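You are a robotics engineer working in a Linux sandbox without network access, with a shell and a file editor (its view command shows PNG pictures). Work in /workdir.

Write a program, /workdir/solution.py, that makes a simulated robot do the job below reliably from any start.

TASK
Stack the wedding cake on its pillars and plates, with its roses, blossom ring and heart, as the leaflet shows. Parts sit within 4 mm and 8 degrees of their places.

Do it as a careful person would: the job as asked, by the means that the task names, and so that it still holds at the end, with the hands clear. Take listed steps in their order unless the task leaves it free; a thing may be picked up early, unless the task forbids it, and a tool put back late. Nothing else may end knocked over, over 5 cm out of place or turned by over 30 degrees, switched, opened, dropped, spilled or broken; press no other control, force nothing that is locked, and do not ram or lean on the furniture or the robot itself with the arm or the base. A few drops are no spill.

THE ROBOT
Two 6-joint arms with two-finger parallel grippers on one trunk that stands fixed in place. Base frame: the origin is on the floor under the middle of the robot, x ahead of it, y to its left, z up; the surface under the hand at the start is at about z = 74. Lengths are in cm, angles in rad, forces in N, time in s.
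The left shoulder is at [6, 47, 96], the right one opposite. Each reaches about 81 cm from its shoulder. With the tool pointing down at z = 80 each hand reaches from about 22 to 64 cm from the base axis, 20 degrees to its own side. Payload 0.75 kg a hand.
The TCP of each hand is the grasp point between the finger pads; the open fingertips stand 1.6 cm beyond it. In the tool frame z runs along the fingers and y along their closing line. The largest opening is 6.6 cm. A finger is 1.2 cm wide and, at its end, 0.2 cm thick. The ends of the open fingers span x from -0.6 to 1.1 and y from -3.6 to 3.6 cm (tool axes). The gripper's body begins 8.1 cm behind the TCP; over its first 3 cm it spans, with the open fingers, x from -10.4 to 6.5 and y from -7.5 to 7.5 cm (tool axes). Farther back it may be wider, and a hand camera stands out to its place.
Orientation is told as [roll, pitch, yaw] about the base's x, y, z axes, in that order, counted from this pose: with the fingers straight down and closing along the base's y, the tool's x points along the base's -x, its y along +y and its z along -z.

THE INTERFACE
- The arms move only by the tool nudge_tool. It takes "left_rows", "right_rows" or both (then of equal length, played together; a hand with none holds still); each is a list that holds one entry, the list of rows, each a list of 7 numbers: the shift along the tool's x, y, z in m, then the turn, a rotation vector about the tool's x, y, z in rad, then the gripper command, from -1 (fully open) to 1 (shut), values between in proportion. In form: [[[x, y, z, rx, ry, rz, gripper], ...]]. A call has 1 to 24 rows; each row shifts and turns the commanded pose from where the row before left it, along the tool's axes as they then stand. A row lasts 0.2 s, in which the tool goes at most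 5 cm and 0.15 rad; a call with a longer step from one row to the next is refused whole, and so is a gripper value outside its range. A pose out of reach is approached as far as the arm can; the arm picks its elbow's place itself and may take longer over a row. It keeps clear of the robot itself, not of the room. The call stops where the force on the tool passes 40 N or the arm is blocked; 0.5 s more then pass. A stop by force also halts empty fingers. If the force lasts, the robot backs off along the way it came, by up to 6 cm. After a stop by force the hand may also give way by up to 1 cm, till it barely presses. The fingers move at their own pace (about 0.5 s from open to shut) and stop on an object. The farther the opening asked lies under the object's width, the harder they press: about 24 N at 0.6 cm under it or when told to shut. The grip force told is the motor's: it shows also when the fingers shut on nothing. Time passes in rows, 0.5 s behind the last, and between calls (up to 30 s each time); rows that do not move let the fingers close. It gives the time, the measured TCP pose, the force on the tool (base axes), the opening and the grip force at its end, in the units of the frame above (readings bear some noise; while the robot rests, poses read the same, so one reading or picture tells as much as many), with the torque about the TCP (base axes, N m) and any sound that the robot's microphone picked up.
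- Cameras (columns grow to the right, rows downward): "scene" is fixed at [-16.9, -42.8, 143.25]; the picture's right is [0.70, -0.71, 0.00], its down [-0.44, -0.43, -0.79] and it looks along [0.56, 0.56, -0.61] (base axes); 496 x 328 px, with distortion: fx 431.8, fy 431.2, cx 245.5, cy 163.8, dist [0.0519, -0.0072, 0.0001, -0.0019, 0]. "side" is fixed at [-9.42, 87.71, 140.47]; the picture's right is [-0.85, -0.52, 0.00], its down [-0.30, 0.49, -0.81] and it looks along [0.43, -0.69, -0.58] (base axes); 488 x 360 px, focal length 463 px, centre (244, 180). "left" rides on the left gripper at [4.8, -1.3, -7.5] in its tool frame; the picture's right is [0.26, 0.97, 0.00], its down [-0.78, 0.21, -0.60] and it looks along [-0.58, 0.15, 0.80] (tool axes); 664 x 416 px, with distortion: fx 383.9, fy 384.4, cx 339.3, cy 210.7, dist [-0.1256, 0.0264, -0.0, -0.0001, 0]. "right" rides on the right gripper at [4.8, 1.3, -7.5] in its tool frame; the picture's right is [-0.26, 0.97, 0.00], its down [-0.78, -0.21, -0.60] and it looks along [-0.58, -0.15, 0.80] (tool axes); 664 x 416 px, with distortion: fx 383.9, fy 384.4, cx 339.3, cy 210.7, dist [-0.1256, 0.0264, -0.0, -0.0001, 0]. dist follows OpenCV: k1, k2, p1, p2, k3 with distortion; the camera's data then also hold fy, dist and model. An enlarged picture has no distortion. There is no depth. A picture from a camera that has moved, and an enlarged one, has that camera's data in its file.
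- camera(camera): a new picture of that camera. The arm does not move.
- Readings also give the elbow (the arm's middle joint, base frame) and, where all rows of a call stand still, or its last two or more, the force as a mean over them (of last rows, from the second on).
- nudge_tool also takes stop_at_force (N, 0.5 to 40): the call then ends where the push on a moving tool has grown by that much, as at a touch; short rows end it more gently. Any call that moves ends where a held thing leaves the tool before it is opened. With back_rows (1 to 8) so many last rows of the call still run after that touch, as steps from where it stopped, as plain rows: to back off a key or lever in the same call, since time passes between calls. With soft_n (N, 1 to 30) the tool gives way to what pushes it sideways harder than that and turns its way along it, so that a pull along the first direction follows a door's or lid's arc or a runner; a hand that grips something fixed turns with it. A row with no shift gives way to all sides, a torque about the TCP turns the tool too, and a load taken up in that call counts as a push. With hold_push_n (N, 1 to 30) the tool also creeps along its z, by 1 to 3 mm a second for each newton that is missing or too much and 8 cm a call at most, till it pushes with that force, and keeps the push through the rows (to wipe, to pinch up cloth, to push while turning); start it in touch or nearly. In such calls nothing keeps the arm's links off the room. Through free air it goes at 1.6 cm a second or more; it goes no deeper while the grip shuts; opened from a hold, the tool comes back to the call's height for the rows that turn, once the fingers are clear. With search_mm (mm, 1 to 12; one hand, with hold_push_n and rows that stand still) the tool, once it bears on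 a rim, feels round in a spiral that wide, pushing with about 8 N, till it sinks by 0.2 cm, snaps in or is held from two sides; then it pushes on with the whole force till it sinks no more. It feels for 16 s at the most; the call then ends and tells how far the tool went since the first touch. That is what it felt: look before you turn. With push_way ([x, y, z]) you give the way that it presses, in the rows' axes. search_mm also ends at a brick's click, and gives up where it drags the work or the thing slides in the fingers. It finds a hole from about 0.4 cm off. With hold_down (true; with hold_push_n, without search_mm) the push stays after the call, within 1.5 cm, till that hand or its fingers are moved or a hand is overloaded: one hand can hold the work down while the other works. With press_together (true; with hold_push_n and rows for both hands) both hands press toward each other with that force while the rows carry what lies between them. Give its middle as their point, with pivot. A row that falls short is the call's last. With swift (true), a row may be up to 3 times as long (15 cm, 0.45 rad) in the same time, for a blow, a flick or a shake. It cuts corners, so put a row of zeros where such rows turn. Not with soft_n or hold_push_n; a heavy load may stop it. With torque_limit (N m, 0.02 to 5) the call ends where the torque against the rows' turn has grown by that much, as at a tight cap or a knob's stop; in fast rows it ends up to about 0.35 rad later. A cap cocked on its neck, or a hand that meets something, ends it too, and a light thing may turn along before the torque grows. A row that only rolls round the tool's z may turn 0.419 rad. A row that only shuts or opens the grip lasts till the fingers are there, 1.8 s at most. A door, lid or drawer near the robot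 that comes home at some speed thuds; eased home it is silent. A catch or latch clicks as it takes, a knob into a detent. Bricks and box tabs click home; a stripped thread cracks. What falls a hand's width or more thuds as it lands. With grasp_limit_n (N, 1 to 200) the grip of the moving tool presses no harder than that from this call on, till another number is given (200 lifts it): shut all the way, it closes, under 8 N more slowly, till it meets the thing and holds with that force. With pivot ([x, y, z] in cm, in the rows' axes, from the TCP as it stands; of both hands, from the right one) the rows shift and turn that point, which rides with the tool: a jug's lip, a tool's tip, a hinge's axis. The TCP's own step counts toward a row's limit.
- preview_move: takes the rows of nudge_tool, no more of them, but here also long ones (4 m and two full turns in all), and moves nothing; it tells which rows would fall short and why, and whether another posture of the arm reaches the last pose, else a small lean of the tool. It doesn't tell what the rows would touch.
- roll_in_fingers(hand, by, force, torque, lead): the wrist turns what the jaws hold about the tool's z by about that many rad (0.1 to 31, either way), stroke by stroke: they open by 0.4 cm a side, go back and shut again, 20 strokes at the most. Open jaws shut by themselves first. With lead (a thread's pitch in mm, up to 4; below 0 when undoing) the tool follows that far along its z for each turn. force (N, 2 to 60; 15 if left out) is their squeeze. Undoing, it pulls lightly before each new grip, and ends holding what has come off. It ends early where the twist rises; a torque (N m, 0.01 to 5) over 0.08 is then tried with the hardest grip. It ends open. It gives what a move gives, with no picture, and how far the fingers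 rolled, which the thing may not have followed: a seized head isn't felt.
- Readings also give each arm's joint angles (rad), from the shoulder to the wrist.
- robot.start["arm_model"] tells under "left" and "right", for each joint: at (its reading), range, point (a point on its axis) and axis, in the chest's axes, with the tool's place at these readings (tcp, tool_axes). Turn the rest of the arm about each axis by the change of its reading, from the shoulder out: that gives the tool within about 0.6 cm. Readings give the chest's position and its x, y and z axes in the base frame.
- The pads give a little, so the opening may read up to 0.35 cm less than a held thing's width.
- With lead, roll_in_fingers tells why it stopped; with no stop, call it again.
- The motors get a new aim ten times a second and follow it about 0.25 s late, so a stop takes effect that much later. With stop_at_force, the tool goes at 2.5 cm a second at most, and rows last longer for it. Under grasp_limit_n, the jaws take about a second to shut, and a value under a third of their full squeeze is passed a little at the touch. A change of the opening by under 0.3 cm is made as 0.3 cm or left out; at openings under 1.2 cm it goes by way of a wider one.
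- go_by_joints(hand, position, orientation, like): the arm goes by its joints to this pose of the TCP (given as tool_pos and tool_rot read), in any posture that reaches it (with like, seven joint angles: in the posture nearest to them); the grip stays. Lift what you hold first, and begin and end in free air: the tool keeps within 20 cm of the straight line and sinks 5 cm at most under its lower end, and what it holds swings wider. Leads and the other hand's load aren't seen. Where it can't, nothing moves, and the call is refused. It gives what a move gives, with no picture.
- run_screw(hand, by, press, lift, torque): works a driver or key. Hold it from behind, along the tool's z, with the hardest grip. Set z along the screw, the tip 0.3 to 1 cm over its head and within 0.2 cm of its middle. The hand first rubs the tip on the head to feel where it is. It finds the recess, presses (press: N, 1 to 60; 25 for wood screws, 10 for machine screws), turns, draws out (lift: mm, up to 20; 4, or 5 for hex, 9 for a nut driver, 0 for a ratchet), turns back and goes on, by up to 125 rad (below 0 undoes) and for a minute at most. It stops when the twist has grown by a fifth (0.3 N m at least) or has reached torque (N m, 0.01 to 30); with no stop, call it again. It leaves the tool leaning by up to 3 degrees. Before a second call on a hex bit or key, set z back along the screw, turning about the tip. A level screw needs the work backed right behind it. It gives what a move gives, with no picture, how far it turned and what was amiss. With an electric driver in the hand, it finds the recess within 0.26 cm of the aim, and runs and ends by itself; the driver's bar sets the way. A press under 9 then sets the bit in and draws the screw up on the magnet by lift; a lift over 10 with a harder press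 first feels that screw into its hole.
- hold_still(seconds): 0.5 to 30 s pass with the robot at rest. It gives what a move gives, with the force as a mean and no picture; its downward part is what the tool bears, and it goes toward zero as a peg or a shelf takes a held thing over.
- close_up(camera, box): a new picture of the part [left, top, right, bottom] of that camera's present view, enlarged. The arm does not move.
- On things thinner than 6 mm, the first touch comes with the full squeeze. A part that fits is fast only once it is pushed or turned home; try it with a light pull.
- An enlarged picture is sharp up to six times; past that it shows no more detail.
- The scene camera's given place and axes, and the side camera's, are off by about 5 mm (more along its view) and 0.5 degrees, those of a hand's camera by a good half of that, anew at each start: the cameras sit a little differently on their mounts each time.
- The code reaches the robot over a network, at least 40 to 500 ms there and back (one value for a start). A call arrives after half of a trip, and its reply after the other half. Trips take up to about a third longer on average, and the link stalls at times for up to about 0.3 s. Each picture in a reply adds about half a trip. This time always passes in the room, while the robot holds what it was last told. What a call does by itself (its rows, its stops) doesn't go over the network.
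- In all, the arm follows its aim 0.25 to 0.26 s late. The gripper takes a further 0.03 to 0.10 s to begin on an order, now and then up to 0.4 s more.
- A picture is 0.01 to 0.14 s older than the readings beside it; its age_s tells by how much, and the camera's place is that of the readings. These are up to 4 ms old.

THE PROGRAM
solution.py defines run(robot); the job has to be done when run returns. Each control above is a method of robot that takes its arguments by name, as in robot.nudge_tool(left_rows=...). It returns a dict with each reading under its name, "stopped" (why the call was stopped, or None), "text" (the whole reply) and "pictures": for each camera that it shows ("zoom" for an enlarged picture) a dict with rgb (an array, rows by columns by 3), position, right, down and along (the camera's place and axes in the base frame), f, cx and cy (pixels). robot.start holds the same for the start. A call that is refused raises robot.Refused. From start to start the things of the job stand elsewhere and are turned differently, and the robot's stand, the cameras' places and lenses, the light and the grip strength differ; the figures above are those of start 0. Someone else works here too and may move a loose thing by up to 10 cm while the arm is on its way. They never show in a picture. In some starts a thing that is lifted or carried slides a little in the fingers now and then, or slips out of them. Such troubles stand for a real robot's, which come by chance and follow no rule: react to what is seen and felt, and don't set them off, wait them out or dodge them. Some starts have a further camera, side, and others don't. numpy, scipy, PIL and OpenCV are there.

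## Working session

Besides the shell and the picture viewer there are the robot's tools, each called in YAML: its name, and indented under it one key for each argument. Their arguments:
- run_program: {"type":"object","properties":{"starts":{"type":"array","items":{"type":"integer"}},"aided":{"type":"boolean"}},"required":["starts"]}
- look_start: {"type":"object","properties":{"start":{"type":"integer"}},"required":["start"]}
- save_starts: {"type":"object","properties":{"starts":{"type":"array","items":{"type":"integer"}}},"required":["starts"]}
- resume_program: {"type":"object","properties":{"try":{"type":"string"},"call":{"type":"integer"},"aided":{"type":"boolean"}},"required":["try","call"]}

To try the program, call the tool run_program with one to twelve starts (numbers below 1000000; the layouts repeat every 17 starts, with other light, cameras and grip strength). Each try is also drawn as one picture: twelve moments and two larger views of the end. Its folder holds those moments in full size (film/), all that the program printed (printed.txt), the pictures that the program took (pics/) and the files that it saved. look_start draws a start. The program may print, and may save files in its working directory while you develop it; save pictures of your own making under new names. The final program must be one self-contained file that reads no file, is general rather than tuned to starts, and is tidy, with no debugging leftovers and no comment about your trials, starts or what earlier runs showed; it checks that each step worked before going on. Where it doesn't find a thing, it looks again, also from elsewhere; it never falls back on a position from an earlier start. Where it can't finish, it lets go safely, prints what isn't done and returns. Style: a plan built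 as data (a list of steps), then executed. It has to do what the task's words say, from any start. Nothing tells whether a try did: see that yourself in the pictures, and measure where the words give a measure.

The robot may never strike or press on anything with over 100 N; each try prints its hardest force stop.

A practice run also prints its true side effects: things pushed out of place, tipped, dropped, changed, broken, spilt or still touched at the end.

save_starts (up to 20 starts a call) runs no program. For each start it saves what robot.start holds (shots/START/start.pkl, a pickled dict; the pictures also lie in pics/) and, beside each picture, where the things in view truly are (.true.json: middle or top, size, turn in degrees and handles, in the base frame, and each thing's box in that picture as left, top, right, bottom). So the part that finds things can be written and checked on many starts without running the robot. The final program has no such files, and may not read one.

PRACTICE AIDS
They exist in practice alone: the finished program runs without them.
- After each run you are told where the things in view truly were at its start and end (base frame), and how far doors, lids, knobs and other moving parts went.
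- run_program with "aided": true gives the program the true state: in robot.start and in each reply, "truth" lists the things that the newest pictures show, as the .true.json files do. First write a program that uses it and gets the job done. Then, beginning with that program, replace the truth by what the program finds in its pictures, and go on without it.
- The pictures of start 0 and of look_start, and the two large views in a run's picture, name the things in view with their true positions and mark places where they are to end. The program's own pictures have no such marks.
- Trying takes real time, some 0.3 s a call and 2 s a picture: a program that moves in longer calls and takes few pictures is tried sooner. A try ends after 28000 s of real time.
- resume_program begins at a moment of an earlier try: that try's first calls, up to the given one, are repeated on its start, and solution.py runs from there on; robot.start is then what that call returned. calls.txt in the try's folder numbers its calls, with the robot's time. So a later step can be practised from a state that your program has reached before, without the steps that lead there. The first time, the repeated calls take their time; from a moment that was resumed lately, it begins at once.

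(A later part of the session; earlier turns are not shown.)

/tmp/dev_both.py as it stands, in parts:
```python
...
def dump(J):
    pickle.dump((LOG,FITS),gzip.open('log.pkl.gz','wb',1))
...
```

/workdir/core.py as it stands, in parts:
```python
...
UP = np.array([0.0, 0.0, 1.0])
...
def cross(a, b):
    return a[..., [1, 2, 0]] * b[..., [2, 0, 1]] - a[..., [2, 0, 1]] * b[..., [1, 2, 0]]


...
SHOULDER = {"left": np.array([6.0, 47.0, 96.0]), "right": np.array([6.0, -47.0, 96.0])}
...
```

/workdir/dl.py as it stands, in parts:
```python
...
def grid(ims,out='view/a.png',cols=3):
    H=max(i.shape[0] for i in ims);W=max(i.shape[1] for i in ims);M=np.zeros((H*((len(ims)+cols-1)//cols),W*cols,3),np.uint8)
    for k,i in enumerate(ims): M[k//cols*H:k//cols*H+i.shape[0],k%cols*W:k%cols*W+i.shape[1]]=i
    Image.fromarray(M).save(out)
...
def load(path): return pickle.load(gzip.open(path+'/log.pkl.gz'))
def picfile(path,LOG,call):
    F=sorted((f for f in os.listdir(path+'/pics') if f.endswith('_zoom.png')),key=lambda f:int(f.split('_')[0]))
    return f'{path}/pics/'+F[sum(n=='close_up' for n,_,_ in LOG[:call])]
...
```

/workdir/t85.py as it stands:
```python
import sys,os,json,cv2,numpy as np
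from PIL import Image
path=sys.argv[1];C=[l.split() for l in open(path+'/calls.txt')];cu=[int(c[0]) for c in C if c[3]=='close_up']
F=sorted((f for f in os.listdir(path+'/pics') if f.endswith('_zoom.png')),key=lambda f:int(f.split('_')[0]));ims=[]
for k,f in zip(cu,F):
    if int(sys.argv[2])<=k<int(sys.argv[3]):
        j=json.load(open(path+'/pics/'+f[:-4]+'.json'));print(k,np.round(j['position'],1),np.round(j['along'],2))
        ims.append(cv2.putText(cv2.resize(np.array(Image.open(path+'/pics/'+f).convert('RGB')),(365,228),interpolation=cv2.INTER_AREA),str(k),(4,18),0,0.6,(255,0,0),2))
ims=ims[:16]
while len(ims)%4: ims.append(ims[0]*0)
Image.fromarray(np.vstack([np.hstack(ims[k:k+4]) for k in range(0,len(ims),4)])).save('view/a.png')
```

```bash
cd /workdir && python - <<'E'
import gzip,pickle,numpy as np,sys
np.set_printoptions(precision=2,suppress=True,linewidth=200)
LOG,F=pickle.load(gzip.open('runs/032_start1065/log.pkl.gz'))
for i in range(458,494):
    n,k,r=LOG[i]
    if n!='close_up' and 'left_rows' in k:
        print(i,len(k.get('left_rows',k.get('right_rows',[[]]))[0]),'L',np.array(r['left_tool_pos']),np.array(r['left_tool_rot']),np.array(r['left_force']),r.get('stopped'))
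E
python t85.py runs/032_start1065 464 494; sed -n 1,130p src/c_shapes.py
```

```text
458 5 L [59.19 40.88 84.  ] [-0.03 -0.21  1.22] [ 3.3 -1.6  4.1] None
459 8 L [59.23 40.88 83.24] [-0.03 -0.21  1.22] [ 3.6 -1.2  4.4] None
460 8 L [59.38 41.31 83.41] [-0.03 -0.22  1.23] [ 2.4 -1.1  4.2] None
461 7 L [59.51 41.77 81.48] [-0.03 -0.22  1.23] [ 3.4 -0.8  4.7] None
462 2 L [59.49 41.79 81.45] [-0.03 -0.22  1.23] [ 1.  -1.2  5.9] None
463 9 L [59.29 41.76 83.78] [-0.02 -0.21  1.23] [-0.3 -0.5 -9.6] None
465 24 L [49.68 14.83 97.33] [-0.01 -0.29 -0.71] [-16.   12.3  -5.6] None
466 12 L [46.67  5.52 97.63] [ 0.02 -0.3  -1.36] [ 23.1 -20.6   2.8] None
474 8 L [46.42  5.46 96.91] [ 0.02 -0.3  -1.37] [ 21.1 -20.7   2.3] None
475 8 L [46.14  5.31 97.07] [ 0.02 -0.31 -1.38] [ 21.5 -19.7   2.7] None
476 8 L [46.07  5.16 97.39] [ 0.01 -0.31 -1.38] [ 6.  -5.1  4.3] None
477 8 L [46.1   5.11 97.44] [ 0.01 -0.31 -1.38] [ 2.8 -0.9  4.2] None
478 8 L [46.06  5.2  97.23] [ 0.01 -0.31 -1.38] [ 18.  -16.2   2.7] None
481 8 L [46.11  5.16 96.23] [ 0.02 -0.31 -1.38] [ 8.2 -8.3  0.3] None
484 10 L [46.23  5.02 95.43] [ 0.03 -0.33 -1.38] [ 4.7 -3.4 12.1] None
487 9 L [46.23  4.96 94.86] [ 0.04 -0.35 -1.39] [ 7.6 -6.7 13. ] None
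490 2 L [46.26  5.   94.19] [ 0.04 -0.34 -1.39] [ 2.1 -2.1  4.6] None
491 12 L [45.98  6.19 98.73] [ 0.04 -0.35 -1.39] [-0.3 -0.5 -7.9] None
469 [ 56.2 -12.2  91.3] [-0.42  0.9   0.11]
472 [27.6 -4.1 91. ] [0.89 0.45 0.08]
473 [ 43.8  11.9 103.6] [ 0.33 -0.74 -0.59]
479 [27.7 -4.  91. ] [0.89 0.45 0.08]
480 [ 43.4  11.7 102.8] [ 0.31 -0.75 -0.59]
482 [27.7 -4.  91. ] [0.89 0.45 0.08]
483 [ 43.5  11.6 101.7] [ 0.31 -0.75 -0.58]
485 [27.7 -4.  90.9] [0.89 0.45 0.08]
486 [ 43.4  11.6 100.9] [ 0.32 -0.76 -0.56]
488 [27.7 -4.  90.9] [0.89 0.45 0.08]
489 [ 43.4  11.6 100. ] [ 0.33 -0.77 -0.55]
492 [27.7 -4.  90.8] [0.89 0.45 0.08]
493 [ 43.2  12.9 104. ] [ 0.33 -0.77 -0.55]


# ---------------------------------------------------------------- the parts, the room and the grippers

STEM = 1.14
PLATE_FEET, PLATE_FACE = 0.77, 1.06
HEIGHT = {"long": 6.2, "short": 4.6, "large": 3.4, "small": 3.4, "pink": 3.1, "red": 3.6, "ring": 1.3, "heart": 5.05,
          "bottom": 8.3, "middle": 6.4, "top": 5.8}
ICING = {"bottom": 6.51, "middle": 4.58, "top": 3.9}
CUPS, CUP_RIM = circle(7.23, 4), 7.7
PEGS = {"bottom": circle(5.25, 4, np.pi / 4), "middle": circle(3.85, 4, np.pi / 4)}
TRAY_HALF, TRAY_CUP_RIM = np.array([12.5, 13.0]), 0.8 + 1.2
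TRAY_CUPS = {"left": np.array([[-8.3, -10.1], [-2.7, -10.1], [-2.7, -4.9]]),
             "right": np.array([[-8.3, 10.1], [-2.7, 10.1], [-2.7, 4.9], [-8.3, 4.9]])}
TRAY_PEGS = {hand: np.array([[x, -SIDE[hand] * y] for x in (2.5, 7.5) for y in (4.9, 10.1)]) for hand in HANDS}
LEAFLET_HALF = 22.2


def square(half):
    return oblong(-half, half, -half, half)


def peg(at, z, paint):
    return lathe([(0.42, z), (0.42, z + 0.65), (0.31, z + 0.94)], paint, at, 16, creases=[0])


def tier(kind, radius, base, ribbon, extras=(), marks=()):
    top, count = ICING[kind], int(24 + 2 * radius)
    icing = [(radius, ribbon), (radius, top - 0.5), (radius - 0.04, top - 0.3), (radius - 0.15, top - 0.15),
             (radius - 0.3, top - 0.04), (radius - 0.5, top)]
    return Shape([lathe([(0.79, top), (0.79, HEIGHT[kind])], "green"),
                  lathe(icing, "white", count=count, weight=0.15, creases=[], step=0.6),
                  lathe([(radius + 0.25, base), (radius + 0.25, ribbon)], "pink", count=count, weight=0.3, step=0.6),
                  *(peg(at, top, "gold") for at in PEGS.get(kind, ())), *extras],
                 [mark(circle(0.38, 16), HEIGHT[kind], 1, "green"), *marks])


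def pillar(length):
    return Shape([lathe([(0.99, 0), (0.99, 0.27)], "white", creases=[0]),
                  lathe([(0.99, length - 0.27), (0.99, length)], "white", creases=[1]),
                  lathe([(0.87, 0.27), (0.87, length - 0.27)], "white", creases=[], weight=0.5)],
                 [mark(circle(0.58, 16), 0, -1, "white"), mark(circle(0.58, 16), length, 1, "white")])


def plate(radius, feet):
    post = [ring_at(square(half), z) for half, z in ((0.71, PLATE_FACE), (0.71, 2.97), (0.51, 3.4))]
    return Shape([lathe([(radius, PLATE_FEET), (radius, PLATE_FACE)], "white", count=48, weight=0.3, step=0.5),
                  Solid(post, "white"),
                  *(lathe([(0.19, 0), (0.42, 0.29), (0.42, PLATE_FEET)], "white", at, 16, creases=[]) for at in feet)])


def stem(paint):
    return lathe([(0.1, 0), (0.2, 0.32), (0.2, STEM)], paint, count=12, creases=[], weight=2, step=0.1)


def rose(paint, bloom):
    return Shape([stem("green"), lathe([(0.66, STEM), (0.66, STEM + 0.3)], "green", creases=[0]),
                  lathe(bloom, paint, creases=[], weight=0.2)])


def heart(paint):
    angles = np.linspace(-0.51, 2.55, 12)
    x, z = np.vstack([[0, 1.72], np.c_[0.89 + 1.07 * np.cos(angles), 4.01 + 1.07 * np.sin(angles)]]).T
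    lobes = []
    for side in (1, -1):
        lobe = Solid([np.c_[side * x, np.full(len(x), side * y), z] for y in (0.29, -0.29)], paint, weight=0.6)
        lobe.edges = lobe.edges[side * lobe.edges[:, 0] > 0.1]
        lobes.append(lobe)
    return Shape([stem("gold"), lathe([(0.67, STEM), (0.67, STEM + 0.23)], "gold", creases=[]), *lobes])


def tray(hand):
    x, y = TRAY_HALF
    return Shape([block(-x, x, -y, y, 0, 0.8, "purple", step=0.7, creases=[1], weight=0.5),
                  *(lathe([(0.67, 0.8), (0.67, TRAY_CUP_RIM)], "purple", at, 12, weight=0) for at in TRAY_CUPS[hand]),
                  *(lathe([(0.42, 0.8), (0.42, 1.74)], "purple", at, 8, weight=0) for at in TRAY_PEGS[hand])])


def finger(side):
    """One finger in the tool frame, with the jaws shut."""
    def mirrored(*rings):
        return (np.array(rings) * [1, side, 1])[:, ::side]

    root = ring_at(np.array([[-2.18, 0.55], [1.53, 0.55], [1.89, 2.6], [-2.28, 2.6]]), -3.9)
    blade = Solid(mirrored(root, ring_at(oblong(-0.19, 0.81, 0.01, 0.14), 1.6)), "dark", step=0.15)
    blade.edges[:, 12] = 0
    blade.edges = blade.edges[blade.edges[:, 2] > -2.2]
    x, z = (circle(1.2, 12) + [1.45, -5.15]).T
    knuckle = mirrored(*(np.c_[x, np.full(12, y), z] for y in (2.65, 0.74)))
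    heel = mirrored(ring_at(oblong(-3.0, 1.6, 0.8, 2.8), -8.1), ring_at(oblong(-2.3, 1.6, 0.55, 2.7), -3.9))
    return Shape([blade, Solid(knuckle, "dark", weight=0), Solid(heel, "dark", weight=0)])


def blocks(*sizes):
    """A shape that only takes up room and hides things."""
    return Shape([block(*size, "dark", weight=0, step=100) for size in sizes])


TIER_HOLE = mark(square(0.74), 0, -1, "white", 3)
SHAPES = {
    "bottom": tier("bottom", 8.8, 1.0, 2.02,
                   [lathe([(11.2, 0), (11.2, 1.0)], "gold", count=48, weight=0.3, step=0.8),
                    *(lathe([(0.67, ICING["bottom"]), (0.67, CUP_RIM)], "green", at) for at in CUPS)],
                   [mark(circle(0.39, 16) + at, CUP_RIM, 1, "green") for at in CUPS]),
    "middle": tier("middle", 5.97, 0, 1.09, marks=[TIER_HOLE]),
    "top": tier("top", 3.9, 0, 1.0, marks=[TIER_HOLE]),
    "long": pillar(HEIGHT["long"]),
    "short": pillar(HEIGHT["short"]),
    "large": plate(7.18, PEGS["bottom"]),
    "small": plate(5.15, PEGS["middle"]),
    "pink": rose("pink", [(0.68, 1.34), (1.09, 1.9), (1.33, 2.69), (0.7, 3.0)]),
    "red": rose("red", [(0.79, 1.34), (1.35, 2.07), (1.58, 2.98), (0.85, 3.5)]),
    "ring": Hoop([lathe([(1.88, 0), (1.88, 0.85)], "green", count=24, creases=[0], weight=0.5),
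                  lathe([(1.95, 0.85), (1.95, 1.1), (1.1, HEIGHT["ring"] - 0.01)], "pink", weight=0)],
                 [mark(circle(1.05, 20), 0, -1, "dark"), mark(circle(0.86, 20), HEIGHT["ring"], 1, "dark", 2)], 0.76),
    "heart": heart("polished"),
    "left tray": tray("left"),
    "right tray": tray("right"),
    "leaflet": Shape([Solid([ring_at(oblong(x, x + 0.3, -LEAFLET_HALF, LEAFLET_HALF), z)
                             for x, z in ((0, 0.1), (15.25, 26.5))], "white", step=1.0),
                      Solid([ring_at(oblong(x, 15.4, -LEAFLET_HALF - 1.5, LEAFLET_HALF + 1.5), z)
                             for x, z in ((0.4, 0.2), (15.3, 26))], "white", weight=0, step=100)]),
    "finger+": finger(1),
    "finger-": finger(-1),
    "hand": blocks((-2.2, 2.2, -7.5, 7.5, -10.5, -7.5), (-3.4, 3.4, -3, 3, -22, -8.5),
                   (-10.4, -3.4, -2.3, 2.3, -13, -9.3), (2.2, 6.5, -2.3, 2.3, -9.5, -7.3)),
    "link": blocks((-3.2, 3.2, -3.2, 3.2, -3, 33)),
    "stand": Shape([block(-25, 18.1, -62, 62, 70, 83, "dark", weight=0, step=100),
                    *(lathe([(11, 83), (11, 90), (7, 100)], "dark", at[:2], 12, weight=0) for at in SHOULDER.values())]),
}
```

View /workdir/view/a.png

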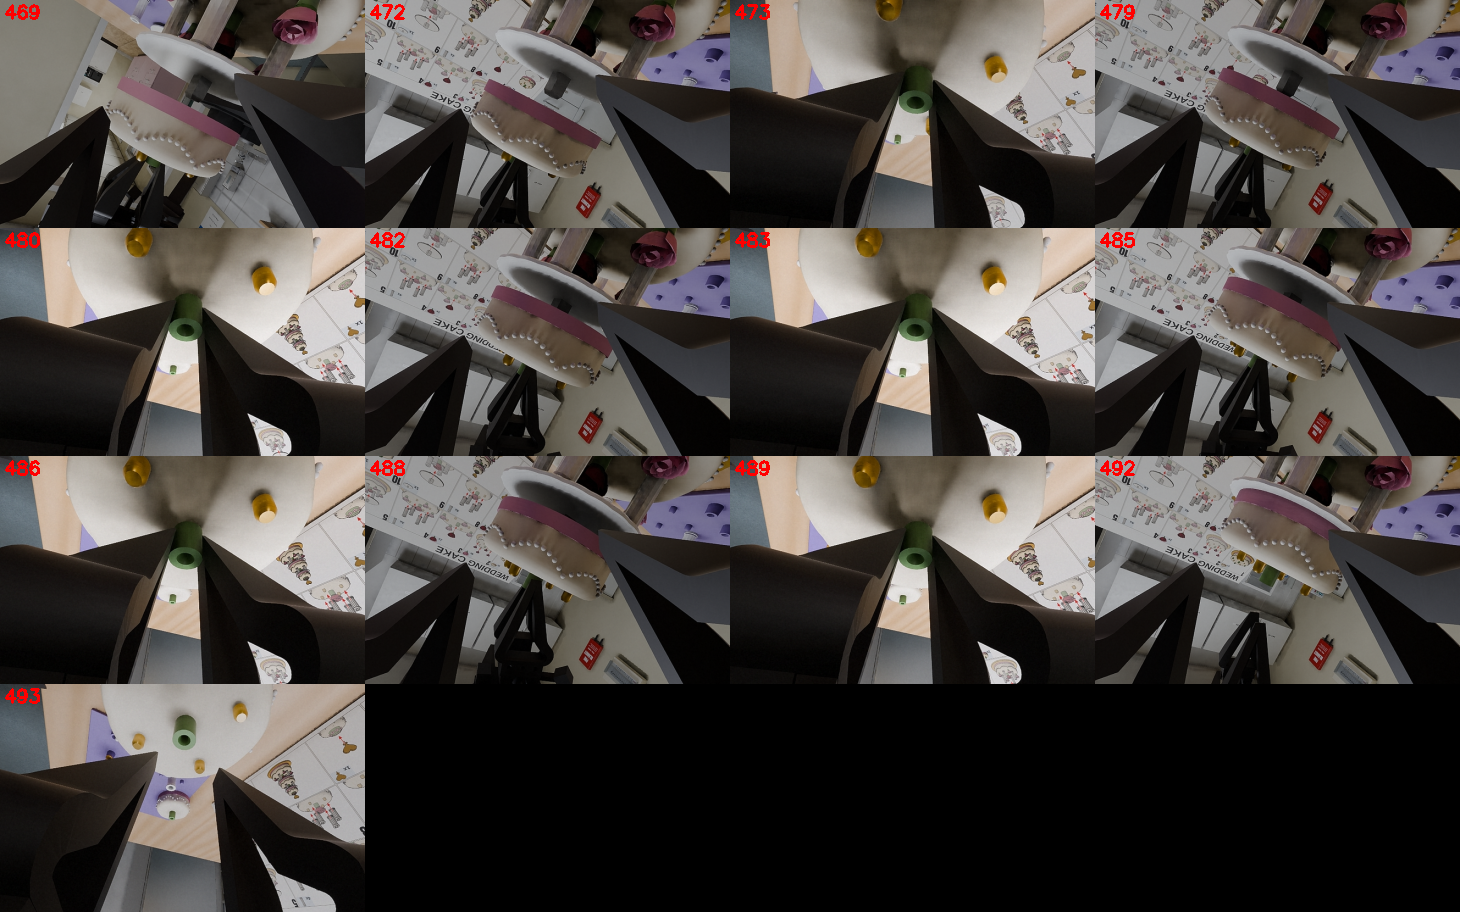

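```bash
cd /workdir && cat > t93.py <<'E'
import gzip,pickle,numpy as np,sys,glob,re,os
sys.path.insert(0,'.')
np.set_printoptions(precision=1,suppress=True,linewidth=200)
R=[]
for p in sorted(glob.glob('runs/02[6-9]_*')+glob.glob('runs/03[1-9]_*')):
    if not os.path.exists(p+'/log.pkl.gz') or not os.path.exists(p+'/notes.txt'): continue
    LOG=pickle.load(gzip.open(p+'/log.pkl.gz'))[0]
    N=[l for l in open(p+'/notes.txt') if 'fit#' not in l and 'regain' not in l]
    kind=None;stage=0;lined=None
    vec=lambda l:np.array([float(x) for x in re.findall(r'-?\d+\.?\d*(?:e-?\d+)?',l[l.index('['):l.index(']')])])
    for i,l in enumerate(N):
        w=l.split()
        if len(w)<2: continue
        if w[1]=='PICK': kind,hand=w[2],w[3]
        if w[1]=='observe' and i>0:
            b=N[i-1].split()
            if b[1]=='settle':
                stage=0;lined=vec(l);c=int(b[0])-1;f0=np.array(LOG[c][2][hand+'_force'])
            elif b[1]=='glide':
                stage+=1;c=int(b[0])-1
                R.append((p[5:],c,kind,stage,vec(N[i-1]),vec(l),np.array(LOG[c][2][hand+'_force']),f0,lined))
pickle.dump(R,open('low.pkl','wb'))
for k in ('pink','red','long','large','middle','short','small','top','ring','heart'):
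    for s in (1,2,3):
        r=[x for x in R if x[2]==k and x[3]==s]
        if r: print(k,s,len(r),'lag',np.percentile([-x[4][2] for x in r],[10,50,90,98,100]),'fz',np.percentile([x[6][2] for x in r],[0,10,50,90,98,100]),'h',np.percentile([x[5][2] for x in r],[10,50,90,100]))
for x in R:
    if x[6][2]>8.3: print(x[0],x[1],x[2],x[3],'lag %.1f'%-x[4][2],'obs',x[5],'f',x[6],'f0',x[7],'lined',x[8])
E
python t93.py
```

```text
pink 1 224 lag [-0.6  0.3  1.6  2.4  3.6] fz [2.  4.5 5.4 6.8 7.8 8.7] h [-0.2  0.1  1.5  3.3]
pink 2 1 lag [1.3 1.3 1.3 1.3 1.3] fz [5. 5. 5. 5. 5. 5.] h [0.1 0.1 0.1 0.1]
red 1 111 lag [-0.4  1.2  3.   4.1  5.2] fz [2.9 4.2 5.4 6.4 7.4 8.9] h [-0.5  0.2  2.8  6. ]
red 2 10 lag [1.6 3.  4.2 4.7 4.8] fz [4.8 5.1 5.5 5.8 6.2 6.3] h [-0.2  0.4  2.4  3.3]
long 1 228 lag [-0.3  0.8  2.6  4.1  6.9] fz [ 1.2  4.4  5.4  6.6  7.7 11.6] h [0.1 1.3 3.  8.5]
long 2 21 lag [1.3 2.  2.8 5.1 6.3] fz [ 1.8  3.8  4.9  7.  10.1 10.3] h [0.  0.4 1.3 6.1]
large 1 60 lag [0.6 1.9 4.  5.6 6.3] fz [-2.9  3.7  4.8  6.2  7.2  7.9] h [0.9 2.4 4.3 6.8]
large 2 9 lag [2.4 3.  3.5 3.9 4. ] fz [2.4 4.1 5.3 6.7 7.2 7.3] h [0.9 1.5 1.9 2.5]
middle 1 59 lag [-0.7  1.6  3.8  5.   6.4] fz [-0.6  2.7  4.1  5.   5.6  5.7] h [14.9 16.9 19.2 21.9]
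middle 2 55 lag [ 0.4  1.6  3.8  5.8 10.8] fz [ 2.3  3.4  4.6  6.8 11.9 12.1] h [ 1.5  2.4  5.  14.7]
middle 3 22 lag [ 2.5  3.3  4.4  7.9 10.3] fz [ 3.9  4.4  6.7 11.1 12.5 13. ] h [1.2 1.8 2.6 8.3]
short 1 218 lag [-0.3  1.1  3.1  4.3  6.4] fz [-2.2  4.7  5.9  7.2  8.5 10.8] h [0.2 1.6 3.5 6.8]
short 2 35 lag [1.6 2.5 3.4 4.2 4.4] fz [3.  4.7 5.7 6.9 7.8 8.8] h [0.2 1.  1.9 3. ]
small 1 56 lag [0.3 1.2 2.5 3.1 5.3] fz [-4.6  4.   6.  10.2 11.5 12.6] h [0.7 1.6 3.3 5.6]
small 2 8 lag [2.  2.6 4.1 4.2 4.2] fz [ 4.3  5.9  7.4 10.8 11.2 11.3] h [0.4 0.9 2.5 2.6]
top 1 53 lag [-1.6  0.5  2.8  4.   4. ] fz [-1.4  3.1  5.3  6.6  7.1  7.5] h [13.5 15.5 17.9 20. ]
top 2 53 lag [-0.5  1.3  4.1  4.9  4.9] fz [1.3 3.1 5.  6.3 7.4 8.3] h [0.2 2.  4.5 5.4]
top 3 18 lag [1.2 2.1 3.3 4.5 5.1] fz [2.4 4.  5.5 7.4 8.1 8.1] h [-0.1  0.7  1.7  3.6]
ring 1 59 lag [-1.6 -0.2  2.   6.   7.2] fz [-3.7  4.8  6.6  8.   9.3 12.2] h [ 8.4  9.9 12.4 19.8]
ring 2 55 lag [-0.7  0.1  1.4  3.1  4.5] fz [ 3.8  4.6  6.2  7.4  7.7 16.5] h [0.2 1.2 2.9 3.5]
ring 3 4 lag [2.5 2.8 3.5 3.7 3.8] fz [5.1 5.5 6.5 7.2 7.4 7.5] h [1.3 1.5 2.  2.2]
heart 1 55 lag [-0.2  0.7  2.2  2.7  2.9] fz [1.7 4.6 6.1 7.6 7.8 9.1] h [-0.4  1.   2.5  3. ]
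heart 2 1 lag [1.8 1.8 1.8 1.8 1.8] fz [10.2 10.2 10.2 10.2 10.2 10.2] h [-0.3 -0.3 -0.3 -0.3]
026_start61 401 middle 3 lag 2.5 obs [-1.  -1.   1.4  0.1  0.1  0.2] f [10.6 -9.4 11.2] f0 [-2.8  4.1 -0.3] lined [ 0.4  0.  27.9  0.3 -0.1 -0. ]
026_start64 625 small 1 lag -0.0 obs [-0.1 -0.7 -0.7  0.3  0.  -0.5] f [ 5.6 -9.5 11.6] f0 [ 4.  -5.5  4.9] lined [-0.2 -0.2 14.4 -0.2  0.   0. ]
026_start65 639 short 2 lag 1.9 obs [-0.2 -0.4  0.6  0.6  0.3 -0. ] f [8.3 8.2 8.8] f0 [-1.9 -1.7  2.2] lined [ 0.6 -0.2 16.1  0.4  0.1 -0. ]
026_start65 702 small 1 lag 0.0 obs [ 0.1 -0.4  1.   0.3 -0.3 -0.1] f [11.7 -9.1 10.5] f0 [ 6.4 -4.4  6.4] lined [ 0.7  0.3 14.2  0.2 -0.2  0.3]
026_start68 119 pink 1 lag -0.3 obs [-0.2 -0.3 -0.1 -1.2 -0.1 -0. ] f [-0.1 -1.4  8.7] f0 [-0.3  0.   5.3] lined [-0.5  0.2 17.6 -1.2  0.6 -0. ]
026_start69 422 middle 3 lag 3.1 obs [-1.3 -0.1  1.7 -0.1 -0.3 -0.4] f [ 2.7 -4.1  8.9] f0 [ 2.8 -4.   4. ] lined [ 0.2 -0.1 28.5  0.1 -0.  -0.1]
026_start71 390 long 1 lag -0.4 obs [ 0.5  0.4 -0.2  0.1 -0.5 -0. ] f [-8.5  4.8  8.9] f0 [-6.9  4.1  5.7] lined [ 0.2 -0.4 15.3  0.1 -0.4  0. ]
027_start63 407 middle 3 lag 3.5 obs [ 1.1 -1.9  2.  -0.2 -0.1 -0.4] f [ 1.3 -2.2 10. ] f0 [ 2.7 -2.1  3.3] lined [ 0.8  0.2 26.7  0.3 -0.2  0.2]
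027_start72 261 long 1 lag 1.2 obs [0.6 0.7 1.7 0.2 0.3 0. ] f [ 2.3 -0.4  9.8] f0 [-4.8  3.1  4.9] lined [ 0.5  0.6 14.   0.2  0.2 -0. ]
027_start72 619 small 2 lag 2.6 obs [ 0.2 -0.   0.3  0.1  0.4 -0.3] f [ 4.6 -8.6 11.3] f0 [ 1.8 -4.1  6.1] lined [-0.1 -0.  13.9 -0.1  0.3  0.2]
027_start74 577 short 1 lag -0.1 obs [ 0.1  0.5  0.5  0.4 -0.  -0. ] f [5.5 5.6 9. ] f0 [3.1 5.2 7.3] lined [-0.   0.3 17.3  0.4 -0.2 -0. ]
027_start74 615 small 2 lag 2.5 obs [ 1.2 -0.   0.9  0.   0.2 -0.7] f [ 3.9 -5.7 10.6] f0 [ 0.5 -2.7  4.3] lined [ 0.7  0.6 12.6 -0.4 -0.1  0.3]
027_start75 606 small 1 lag 0.4 obs [ 0.2 -0.8  1.  -0.1 -0.2 -0.8] f [ 2.8 -4.7 10. ] f0 [  9.6 -18.6   4.4] lined [ 0.1 -0.2 11.2 -0.1 -0.2 -0.2]
027_start75 675 ring 1 lag -0.5 obs [ 0.2  0.3 10.2  0.6 -0.4 -0. ] f [ 14.9 -23.    8.7] f0 [ 14.6 -22.3   8.7] lined [-0.2 -0.  24.4 -0.1 -0.1 -0. ]
027_start78 402 middle 2 lag 0.3 obs [-0.5 -1.   1.6  0.1  0.2 -1.4] f [ 6.8 -8.1 10.1] f0 [ 1.9 -3.3  4.1] lined [ 0.4 -0.2 28.8 -0.  -0.1  0.1]
027_start80 490 short 1 lag -0.2 obs [ 0.8 -0.1  0.2 -0.  -0.5 -0. ] f [1.9 0.4 9.7] f0 [ 0.6 -1.8  7. ] lined [-0.2 -0.2 15.4 -0.2 -0.2  0. ]
027_start80 716 ring 2 lag 4.5 obs [-2.1 -1.3  3.  -2.5  1.   0. ] f [ 8.  -3.8 16.5] f0 [12.3 -8.1  6.2] lined [-0.5  0.4 23.8 -0.2  1.6 -0. ]
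027_start81 285 long 2 lag 1.4 obs [-0.3  0.4  0.2 -0.6  0.2  0. ] f [-2.8 -3.5 10.3] f0 [1.6 5.  5. ] lined [-0.5 -0.3 13.5 -0.1  0.2 -0. ]
027_start81 428 middle 3 lag 2.6 obs [-0.2 -1.   1.3  0.   0.2 -1.1] f [ 3.4 -4.7  9.8] f0 [ 3.5 -4.   3.8] lined [ 0.4  0.5 30.3  0.2 -0.1  0.2]
027_start81 628 small 1 lag 0.1 obs [ 0.8 -0.2  0.5  0.5  0.4 -0.6] f [  9.9 -15.   12.6] f0 [ 5.3 -7.8  4.2] lined [ 0.1  0.6 12.1  0.8  0.7 -0.1]
027_start82 650 small 1 lag 0.2 obs [-0.2  0.3  1.1  0.4 -0.3  0.7] f [11.2 -8.5 10.3] f0 [ 7.8 -6.1  5.1] lined [-0.2  0.6 13.6  0.1 -0.1  0.2]
027_start83 720 ring 1 lag 0.6 obs [ 0.9  0.2 10.7 -0.3 -1.5  0. ] f [ 13.9 -23.9   8.8] f0 [  9.9 -18.2   5.3] lined [ 0.5  0.2 24.5 -0.1 -0.8 -0. ]
028_start85 711 small 1 lag 0.8 obs [ 0.5 -0.2  0.9 -0.2 -0.2  0.1] f [ 2.2 -1.   8.6] f0 [1.3 0.4 5.4] lined [ 0.9  0.1 13.3  0.  -0.2 -0.5]
028_start88 483 short 1 lag 2.1 obs [0.2 0.3 2.  0.4 0.3 0. ] f [ 2.7 -0.7 10.8] f0 [ 1.5 -0.2  6.8] lined [ 0.2 -0.1 14.8  0.2  0.2 -0. ]
028_start90 820 heart 2 lag 1.8 obs [ 0.1 -0.7 -0.3 -0.8 -0.2 -0.2] f [ 4.1 -3.6 10.2] f0 [ 9.7 -9.2  5.3] lined [-0.9  0.4 15.9  0.  -0.  -0.3]
028_start92 416 middle 3 lag 2.3 obs [-0.2 -0.9  1.1  0.1  0.2 -0.7] f [ 5.3 -8.   9.4] f0 [ 2.  -4.2  4.1] lined [-0.5  0.8 29.3  0.1 -0.  -0. ]
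028_start92 674 ring 1 lag -0.3 obs [-0.6  0.4  9.7  0.2  0.2  0. ] f [ 15.6 -22.5   8.4] f0 [  7.  -11.2   2. ] lined [ 0.1  0.5 23.7  0.2 -0.2 -0. ]
031_start1044 528 red 1 lag -0.7 obs [-1.4 -1.7 -0.2 -0.   0.3  0. ] f [ 2.5 -2.8  8.9] f0 [ 1.6 -2.3  6.1] lined [-0.3 -0.8 16.3 -0.4  0.4  0. ]
031_start1053 521 middle 3 lag 2.8 obs [ 0.5  0.1  1.6 -0.1 -0.2 -0.5] f [  7.4 -12.3  11.7] f0 [ 14.  -19.2   2.4] lined [ 0.1 -0.6 30.6 -0.  -0.1  0. ]
031_start1053 907 ring 1 lag 7.2 obs [ 1.6 -0.4 18.4  0.1  0.   0. ] f [ 16.  -18.1  12.2] f0 [ 14.4 -16.4   8.2] lined [ 0.7 -0.6 29.1 -0.6 -0.1  0. ]
031_start1054 558 middle 2 lag 0.4 obs [ 0.6 -0.   1.8 -0.1 -0.2 -1.3] f [ 3.  -3.5  8.7] f0 [ 1.7 -1.2  3.4] lined [ 0.5  0.  28.8 -0.1 -0.3 -0. ]
031_start1054 751 small 1 lag 0.6 obs [ 0.9  0.1  0.8 -0.  -0.5 -0.1] f [ 3.6 -4.7  8.6] f0 [ 0.5 -0.7  6.1] lined [ 0.8 -0.3 14.5 -0.1 -0.1 -0.1]
031_start1055 425 long 1 lag 4.6 obs [ 0.4 -3.8  6.3  1.1  0.9  0. ] f [-0.4  0.5  8.5] f0 [-1.4  0.7  4.8] lined [-0.3 -0.2 13.4  0.1  0.1 -0. ]
031_start1055 428 long 2 lag 6.3 obs [ 1.3 -6.2  6.1  1.5  1.5 -0. ] f [0.1 0.7 9.8] f0 [-1.4  0.7  4.8] lined [-0.3 -0.2 13.4  0.1  0.1 -0. ]
031_start1055 443 long 1 lag 0.6 obs [ 0.4 -0.2  1.3  0.3  0.5 -0. ] f [ 0.9  0.8 11.6] f0 [-1.2  1.1  5.1] lined [-0.3  0.4 14.1 -0.1  0.1  0. ]
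031_start1055 708 small 1 lag 0.6 obs [ 0.3 -0.8  0.8  0.1 -0.2 -0. ] f [ 3.8 -5.1 10.6] f0 [ 0.4 -0.1  5.3] lined [ 0.  -0.5 13.9  0.1 -0.2  0.3]
031_start1056 518 short 1 lag -0.6 obs [0.1 0.1 0.1 0.5 0.1 0. ] f [ 5.4  4.3 10.2] f0 [16.1 20.2  5. ] lined [ 0.3  0.1 13.7  0.1 -0.1  0. ]
031_start1056 763 ring 1 lag 4.8 obs [-1.8  4.4 19.8  5.7  0.3  0. ] f [ 14.1 -19.7   9.4] f0 [ 16.1 -21.3   8.2] lined [-0.1 -0.7 24.9  1.2  1.1  0. ]
031_start1058 713 short 1 lag -0.4 obs [ 0.2  0.7  0.3  0.3  0.3 -0. ] f [6.1 7.3 8.7] f0 [-2.3 -1.9  3.6] lined [ 0.7  0.1 16.6  0.2 -0.1  0. ]
032_start1060 773 heart 1 lag 0.3 obs [ 0.3 -0.1 -0.7 -0.7 -0.5 -0.2] f [ 3.7 -1.6  9.1] f0 [ 9.7 -9.7  4.9] lined [ 0.3  0.4 16.4 -0.5 -0.2  0.1]
032_start1062 666 small 1 lag 0.4 obs [-0.1  0.5  1.2 -0.4 -0.7 -0.2] f [10.2 -9.1  9.7] f0 [ 9.1 -7.5  6.6] lined [ 0.2  0.4 13.7 -0.3 -0.1 -0.2]
032_start1065 484 middle 2 lag 10.8 obs [ 1.5 -1.9 14.7  0.3 -0.2  2.1] f [ 4.7 -3.4 12.1] f0 [ 18.  -16.2   2.7] lined [ 0.2 -0.4 29.2  0.1 -0.1  1.5]
032_start1065 487 middle 3 lag 10.3 obs [ 0.7 -0.9  8.3  0.6 -0.6  0.8] f [ 7.6 -6.7 13. ] f0 [ 18.  -16.2   2.7] lined [ 0.2 -0.4 29.2  0.1 -0.1  1.5]
032_start1065 692 small 1 lag 0.9 obs [ 0.  -1.1  1.1 -0.3 -0.3  0.3] f [ 6.1 -3.5 10.5] f0 [ 14.9 -10.7   5.4] lined [ 0.6 -0.3 15.4 -0.2 -0.2  0.1]
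032_start1068 406 middle 2 lag 0.4 obs [-1.1  0.5  1.3  0.2  0.  -1. ] f [ 4.4 -3.3 12.1] f0 [ 15.6 -12.6   2.3] lined [ 0.8 -0.5 29.9 -0.  -0.  -0.1]
032_start1071 613 small 1 lag 0.6 obs [ 2.  -1.1 -0.4  0.7  0.3  0.9] f [ 3.5 -4.2  8.8] f0 [-1.1  0.9  2.7] lined [ 0.2 -0.1 12.3  0.9  0.5 -0.1]
```

```bash
cd /workdir && cat > t94.py <<'E'
from dl import *
path='runs/032_start1065';L=load(path);ims=[]
for c in (479,482,485,488,492):
    im=np.array(Image.open(picfile(path,L[0],c)).convert('RGB'));p=L[0][c][2]['pictures']['zoom'];print(c,im.shape,p['f'],p['cx'],p['cy'],np.round(p['position'],2))
    M=cv2.getRotationMatrix2D((380,150),27,1);im=cv2.warpAffine(im,np.float32(M)+[[0,0,0],[0,0,80]],(664,520))
    im=(255*(im/255)**0.6).astype(np.uint8)[:470,250:540].copy()
    for y in range(0,470,20): im[y,::4]=(0,255,255)
    ims.append(im)
grid(ims,cols=5)
E
python t94.py
```

```text
479 (415, 664, 3) 375.6 301.0 233.7 [27.71 -4.   90.98]
482 (415, 664, 3) 376.6 300.3 234.4 [27.72 -4.   90.95]
485 (415, 664, 3) 376.6 299.7 234.4 [27.74 -4.   90.9 ]
488 (415, 664, 3) 373.6 303.0 232.5 [27.74 -4.   90.87]
492 (415, 664, 3) 373.6 303.0 232.5 [27.72 -3.99 90.84]
```

View /workdir/view/a.png

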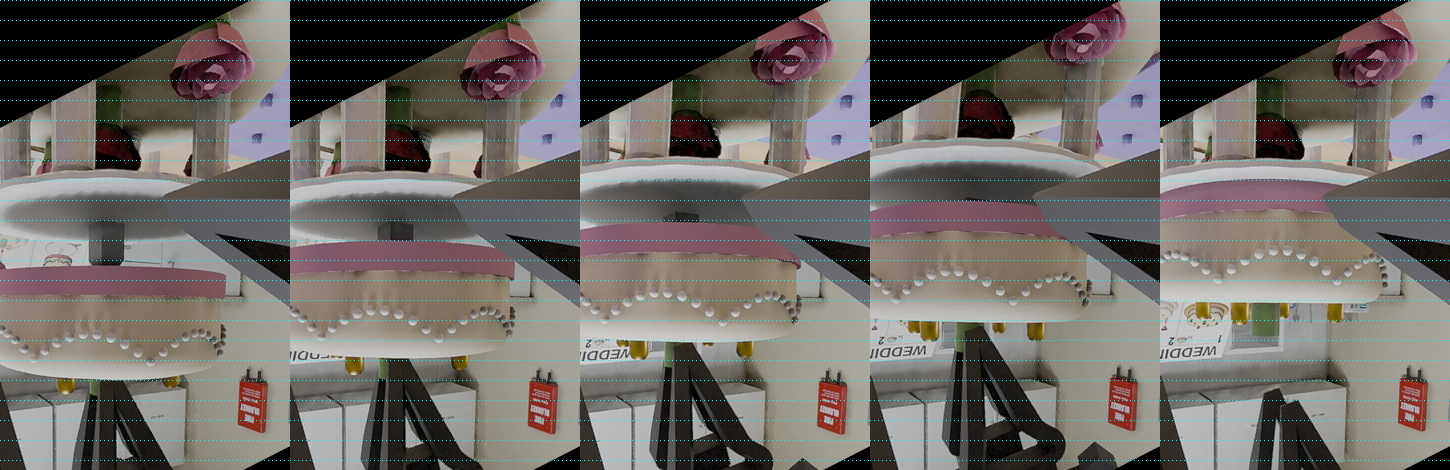

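```bash
cd /workdir && sed -n 1,219p src/a_frames.py | grep -n "def \|^[A-Z_]* = \|^class" | head -70; sed -n '/^def chain/,/^def joints_for/p' src/a_frames.py; cat > t95.py <<'E'
import gzip,pickle,numpy as np,sys,glob,re,os
from core import *
np.set_printoptions(precision=1,suppress=True,linewidth=200)
R=pickle.load(open('low.pkl','rb'));out=[];cur=None
def push(r,h):
    lever=np.array(r[h+'_tool_pos'])-SHOULDER[h];f=np.array(r[h+'_force']);t=100*np.array(r[h+'_ft_torque'])
    axis=np.cross(lever,UP)
    return (np.cross(lever,f)+t)@axis/(axis@axis)
for x in R:
    if x[0]!=cur: cur=x[0];LOG=pickle.load(gzip.open('runs/'+cur+'/log.pkl.gz'))[0]
    n,k,r=LOG[x[1]];h='left' if 'left_rows' in k else 'right'
    j=x[1]-1
    while LOG[j][0]=='close_up': j-=1
    out.append((*x,push(r,h),push(LOG[j][2],h),h))
pickle.dump(out,open('low2.pkl','wb'))
for k in ('pink','red','long','large','middle','short','small','top','ring','heart'):
    for s in (1,2,3):
        r=[x for x in out if x[2]==k and x[3]==s]
        if r: print(k,s,len(r),'push',np.percentile([x[9] for x in r],[0,10,50,90,98,100]),'fz',np.percentile([x[6][2] for x in r],[0,10,50,90,98,100]),'before',np.percentile([x[10] for x in r],[0,10,50,90,100]))
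E
python t95.py
```

```text
17:HANDS = ("left", "right")
18:OTHER = {"left": "right", "right": "left"}
19:UP = np.array([0.0, 0.0, 1.0])
20:TABLE = 74.0
21:TRAY_TOP = TABLE + 0.8
22:WIDE_OPEN = 6.6
23:PAD = np.array([0.3, 0.0, 1.2])
28:def unit(v):
32:def cross(a, b):
36:def about(axis, angle):
47:def frame(place=(0, 0, 0), turn=np.eye(3)):
54:def standing(place, yaw=0.0):
58:def pointing(place, axis):
64:def inverse(pose):
69:def carry(pose, points):
74:def shifted(pose, shift):
80:def twisted(pose, twist):
85:def twist_between(start, end):
90:def apart(one, two):
95:def yaw_of(pose):
99:def lean_of(pose):
103:def wrapped(angle, period=2 * np.pi):
107:def circle(radius, count, phase=0.0):
114:SHOULDER = {"left": np.array([6.0, 47.0, 96.0]), "right": np.array([6.0, -47.0, 96.0])}
115:SIDE = {"left": 1, "right": -1}
117:JOINT_LOW = np.array([-3.054, -1.815, 0.035, -3.054, -1.833, -3.054])
118:JOINT_HIGH = np.array([3.054, 1.222, 3.107, 3.054, 2.199, 3.054])
119:FLANGE_TO_TOOL = np.array([[0, 0, 1.0], [0, 1, 0], [-1, 0, 0]])
120:FINGERS_DOWN = np.diag([-1.0, 1.0, -1.0])
123:def chain(hand, q):
138:def joints_for(hand, tool):
156:def tool_turn(heading, tilt, roll=0.0):
161:def read_pose(reply, hand):
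166:def camera_pose(picture):
171:class Calibration:
176:    def __init__(self, hand, mount):
181:    def loads(self, q):
190:    def offsets(self, q):
193:    def tool(self, q):
196:    def joints(self, tool):
201:    def mount(self):
204:    def sensitivity(self, q):
214:    def error(self):
217:    def update(self, step):
def chain(hand, q):
    """The tool's pose, and each joint's axis and a point on it."""
    sign = -SIDE[hand]
    waist = about(2, sign * q[0])
    upper = waist @ about(1, q[1])
    fore = upper @ about(1, q[2] - np.pi / 2)
    rolled = fore @ about(0, sign * q[3])
    bent = rolled @ about(1, q[4])
    elbow = SHOULDER[hand] + upper @ UPPER_ARM
    wrist = elbow + fore[:, 0] * FOREARM
    tool = frame(wrist + bent[:, 0] * WRIST_TO_TCP, bent @ about(0, sign * q[5]) @ FLANGE_TO_TOOL)
    axes = np.array([sign * UP, waist[:, 1], waist[:, 1], sign * fore[:, 0], rolled[:, 1], sign * bent[:, 0]])
    return tool, axes, np.array([SHOULDER[hand], SHOULDER[hand], elbow, wrist, wrist, wrist])


def joints_for(hand, tool):
pink 1 224 push [0.1 3.8 5.4 6.6 7.6 8.6] fz [2.  4.5 5.4 6.8 7.8 8.7] before [-1.   2.4  4.8  6.   7.7]
pink 2 1 push [3.1 3.1 3.1 3.1 3.1 3.1] fz [5. 5. 5. 5. 5. 5.] before [5.2 5.2 5.2 5.2 5.2]
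red 1 111 push [1.3 3.2 5.  5.9 6.5 7.9] fz [2.9 4.2 5.4 6.4 7.4 8.9] before [-0.   3.1  4.6  5.5  6.5]
red 2 10 push [3.9 4.4 5.  5.3 5.5 5.6] fz [4.8 5.1 5.5 5.8 6.2 6.3] before [3.3 4.2 4.8 6.3 6.4]
long 1 228 push [ 0.8  3.5  5.2  6.4  7.1 10.8] fz [ 1.2  4.4  5.4  6.6  7.7 11.6] before [-2.5  2.4  4.6  6.   7.2]
long 2 21 push [0.2 2.5 4.2 6.6 9.  9. ] fz [ 1.8  3.8  4.9  7.  10.1 10.3] before [3.  3.8 5.2 6.6 7.5]
large 1 60 push [-4.6  3.3  4.6  6.   7.   7.6] fz [-2.9  3.7  4.8  6.2  7.2  7.9] before [-3.   1.4  4.   5.6  6.6]
large 2 9 push [1.1 2.8 5.2 6.7 7.4 7.6] fz [2.4 4.1 5.3 6.7 7.2 7.3] before [3.6 4.2 4.6 5.  5.7]
middle 1 59 push [-0.2  1.9  3.5  4.2  4.6  4.9] fz [-0.6  2.7  4.1  5.   5.6  5.7] before [-0.8  0.8  2.8  3.6  4.2]
middle 2 55 push [ 1.6  2.6  3.9  6.2 11.1 11.7] fz [ 2.3  3.4  4.6  6.8 11.9 12.1] before [-0.2  1.9  3.5  4.2  4.6]
middle 3 22 push [ 3.   3.5  5.7 10.8 11.8 12.2] fz [ 3.9  4.4  6.7 11.1 12.5 13. ] before [ 1.8  2.7  3.7  4.6 11.2]
short 1 218 push [-1.5  4.   5.2  6.4  7.6  9.7] fz [-2.2  4.7  5.9  7.2  8.5 10.8] before [-2.7  2.3  4.7  5.9  6.9]
short 2 35 push [2.4 4.  5.3 6.1 7.1 8.2] fz [3.  4.7 5.7 6.9 7.8 8.8] before [2.1 3.9 5.1 5.6 6.1]
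small 1 56 push [-4.2  2.6  4.9  8.3  9.9 10.9] fz [-4.6  4.   6.  10.2 11.5 12.6] before [-5.6  1.5  3.6  5.   6.4]
small 2 8 push [2.3 4.  5.3 9.  9.1 9.1] fz [ 4.3  5.9  7.4 10.8 11.2 11.3] before [1.5 2.2 3.4 5.1 6. ]
top 1 53 push [-2.3 -0.8  4.1  5.2  6.1  6.4] fz [-1.4  3.1  5.3  6.6  7.1  7.5] before [-1.4 -0.7  2.4  4.8  5.7]
top 2 53 push [-1.1  0.3  4.1  5.2  6.5  7.1] fz [1.3 3.1 5.  6.3 7.4 8.3] before [-2.3 -0.8  4.1  5.2  6.4]
top 3 18 push [-0.   2.7  4.6  6.1  6.5  6.5] fz [2.4 4.  5.5 7.4 8.1 8.1] before [0.3 2.7 4.4 5.3 7.1]
ring 1 59 push [-3.6  1.2  2.3  4.1  7.1  7.3] fz [-3.7  4.8  6.6  8.   9.3 12.2] before [-1.2  1.1  2.5  3.8  6.2]
ring 2 55 push [ 0.4  1.3  2.4  3.8  6.3 14.4] fz [ 3.8  4.6  6.2  7.4  7.7 16.5] before [-3.6  1.1  2.3  3.9  7.3]
ring 3 4 push [2.2 2.3 3.  3.9 4.  4. ] fz [5.1 5.5 6.5 7.2 7.4 7.5] before [0.4 0.9 2.  2.3 2.4]
heart 1 55 push [-1.6  0.5  4.4  5.8  6.4  7.7] fz [1.7 4.6 6.1 7.6 7.8 9.1] before [-1.7 -0.4  1.5  5.3  6.6]
heart 2 1 push [8.4 8.4 8.4 8.4 8.4 8.4] fz [10.2 10.2 10.2 10.2 10.2 10.2] before [2.1 2.1 2.1 2.1 2.1]
```

```bash
cd /workdir && python - <<'E'
import pickle,numpy as np
np.set_printoptions(precision=1,suppress=True,linewidth=200)
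out=pickle.load(open('low2.pkl','rb'))
for x in out:
    if x[9]>6.9 and x[5][2]>1.6 or x[10]>6.9 and x[3]==1: print(x[0],x[1],x[2],x[3],x[11],'lag %.1f'%-x[4][2],'obs',x[5],'push %.1f before %.1f'%x[9:11])
for k in ('pink','red','long','large','middle','short','small','top','ring','heart'):
    r=[x[5][2] for x in out if x[2]==k and x[9]>6.5 and x[5][2]<4]
    print(k,len(r),np.percentile(r,[10,50,90]) if r else '')
E
grep -h "CHECK" runs/02[7-9]_*/notes.txt | wc -l
```

```text
026_start61 551 short 1 right lag 1.2 obs [ 0.6  0.8  2.   0.1  0.  -0. ] push 7.1 before 3.4
026_start69 422 middle 3 left lag 3.1 obs [-1.3 -0.1  1.7 -0.1 -0.3 -0.4] push 7.7 before 3.9
027_start63 120 pink 1 left lag 1.4 obs [-1.  -1.5  1.6 -1.4 -2.1  0. ] push 7.1 before 4.7
027_start63 407 middle 3 left lag 3.5 obs [ 1.1 -1.9  2.  -0.2 -0.1 -0.4] push 9.0 before 4.7
027_start72 261 long 1 left lag 1.2 obs [0.6 0.7 1.7 0.2 0.3 0. ] push 9.6 before 3.3
027_start77 336 long 1 left lag -0.1 obs [ 0.1 -0.8  0.5 -0.1  0.2  0. ] push 5.8 before 7.0
027_start80 123 pink 1 left lag 0.2 obs [ 0.5 -0.2  0.2  0.9  0.2 -0. ] push 6.0 before 7.7
027_start80 713 ring 1 left lag 0.6 obs [-0.8 -1.3 10.5 -2.8  2.6  0. ] push 7.3 before 2.2
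027_start80 716 ring 2 left lag 4.5 obs [-2.1 -1.3  3.  -2.5  1.   0. ] push 14.4 before 7.3
028_start88 483 short 1 left lag 2.1 obs [0.2 0.3 2.  0.4 0.3 0. ] push 9.7 before 5.7
028_start97 268 long 1 left lag 0.8 obs [ 0.5 -0.   1.2  0.1 -0.1  0. ] push 7.5 before 7.1
031_start1053 907 ring 1 left lag 7.2 obs [ 1.6 -0.4 18.4  0.1  0.   0. ] push 7.3 before 3.3
031_start1054 558 middle 2 left lag 0.4 obs [ 0.6 -0.   1.8 -0.1 -0.2 -1.3] push 7.9 before 2.7
031_start1055 425 long 1 left lag 4.6 obs [ 0.4 -3.8  6.3  1.1  0.9  0. ] push 7.5 before 4.4
031_start1055 428 long 2 left lag 6.3 obs [ 1.3 -6.2  6.1  1.5  1.5 -0. ] push 8.9 before 7.5
032_start1062 709 top 2 right lag 3.4 obs [ 0.9  1.3  4.1 -0.  -0.9  0.2] push 7.1 before 5.1
032_start1063 152 pink 1 left lag -0.1 obs [ 0.5  0.2 -0.2 -0.2 -1.6  0. ] push 6.7 before 7.2
032_start1063 342 long 1 left lag 1.1 obs [-0.  -0.4  1.9  0.2  0.   0. ] push 7.2 before 6.7
032_start1065 484 middle 2 left lag 10.8 obs [ 1.5 -1.9 14.7  0.3 -0.2  2.1] push 11.2 before -0.2
032_start1065 487 middle 3 left lag 10.3 obs [ 0.7 -0.9  8.3  0.6 -0.6  0.8] push 12.2 before 11.2
032_start1066 272 long 1 left lag 0.3 obs [ 0.5  0.8  1.   0.1 -0.3 -0. ] push 6.2 before 7.2
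032_start1066 395 large 1 left lag 0.9 obs [-0.2  0.9  2.3 -0.3  0.2 -0.3] push 7.6 before 6.0
pink 29 [-0.2 -0.   1.4]
red 2 [-0.6 -0.4 -0.2]
long 22 [0.2 1.4 2.4]
large 6 [0.  1.2 2. ]
middle 11 [1.3 1.6 1.8]
short 22 [0.1 0.4 1.3]
small 18 [-0.2  0.9  1.3]
top 2 [0.4 0.5 0.7]
ring 1 [3. 3. 3.]
heart 2 [-0.6 -0.5 -0.4]
484
```

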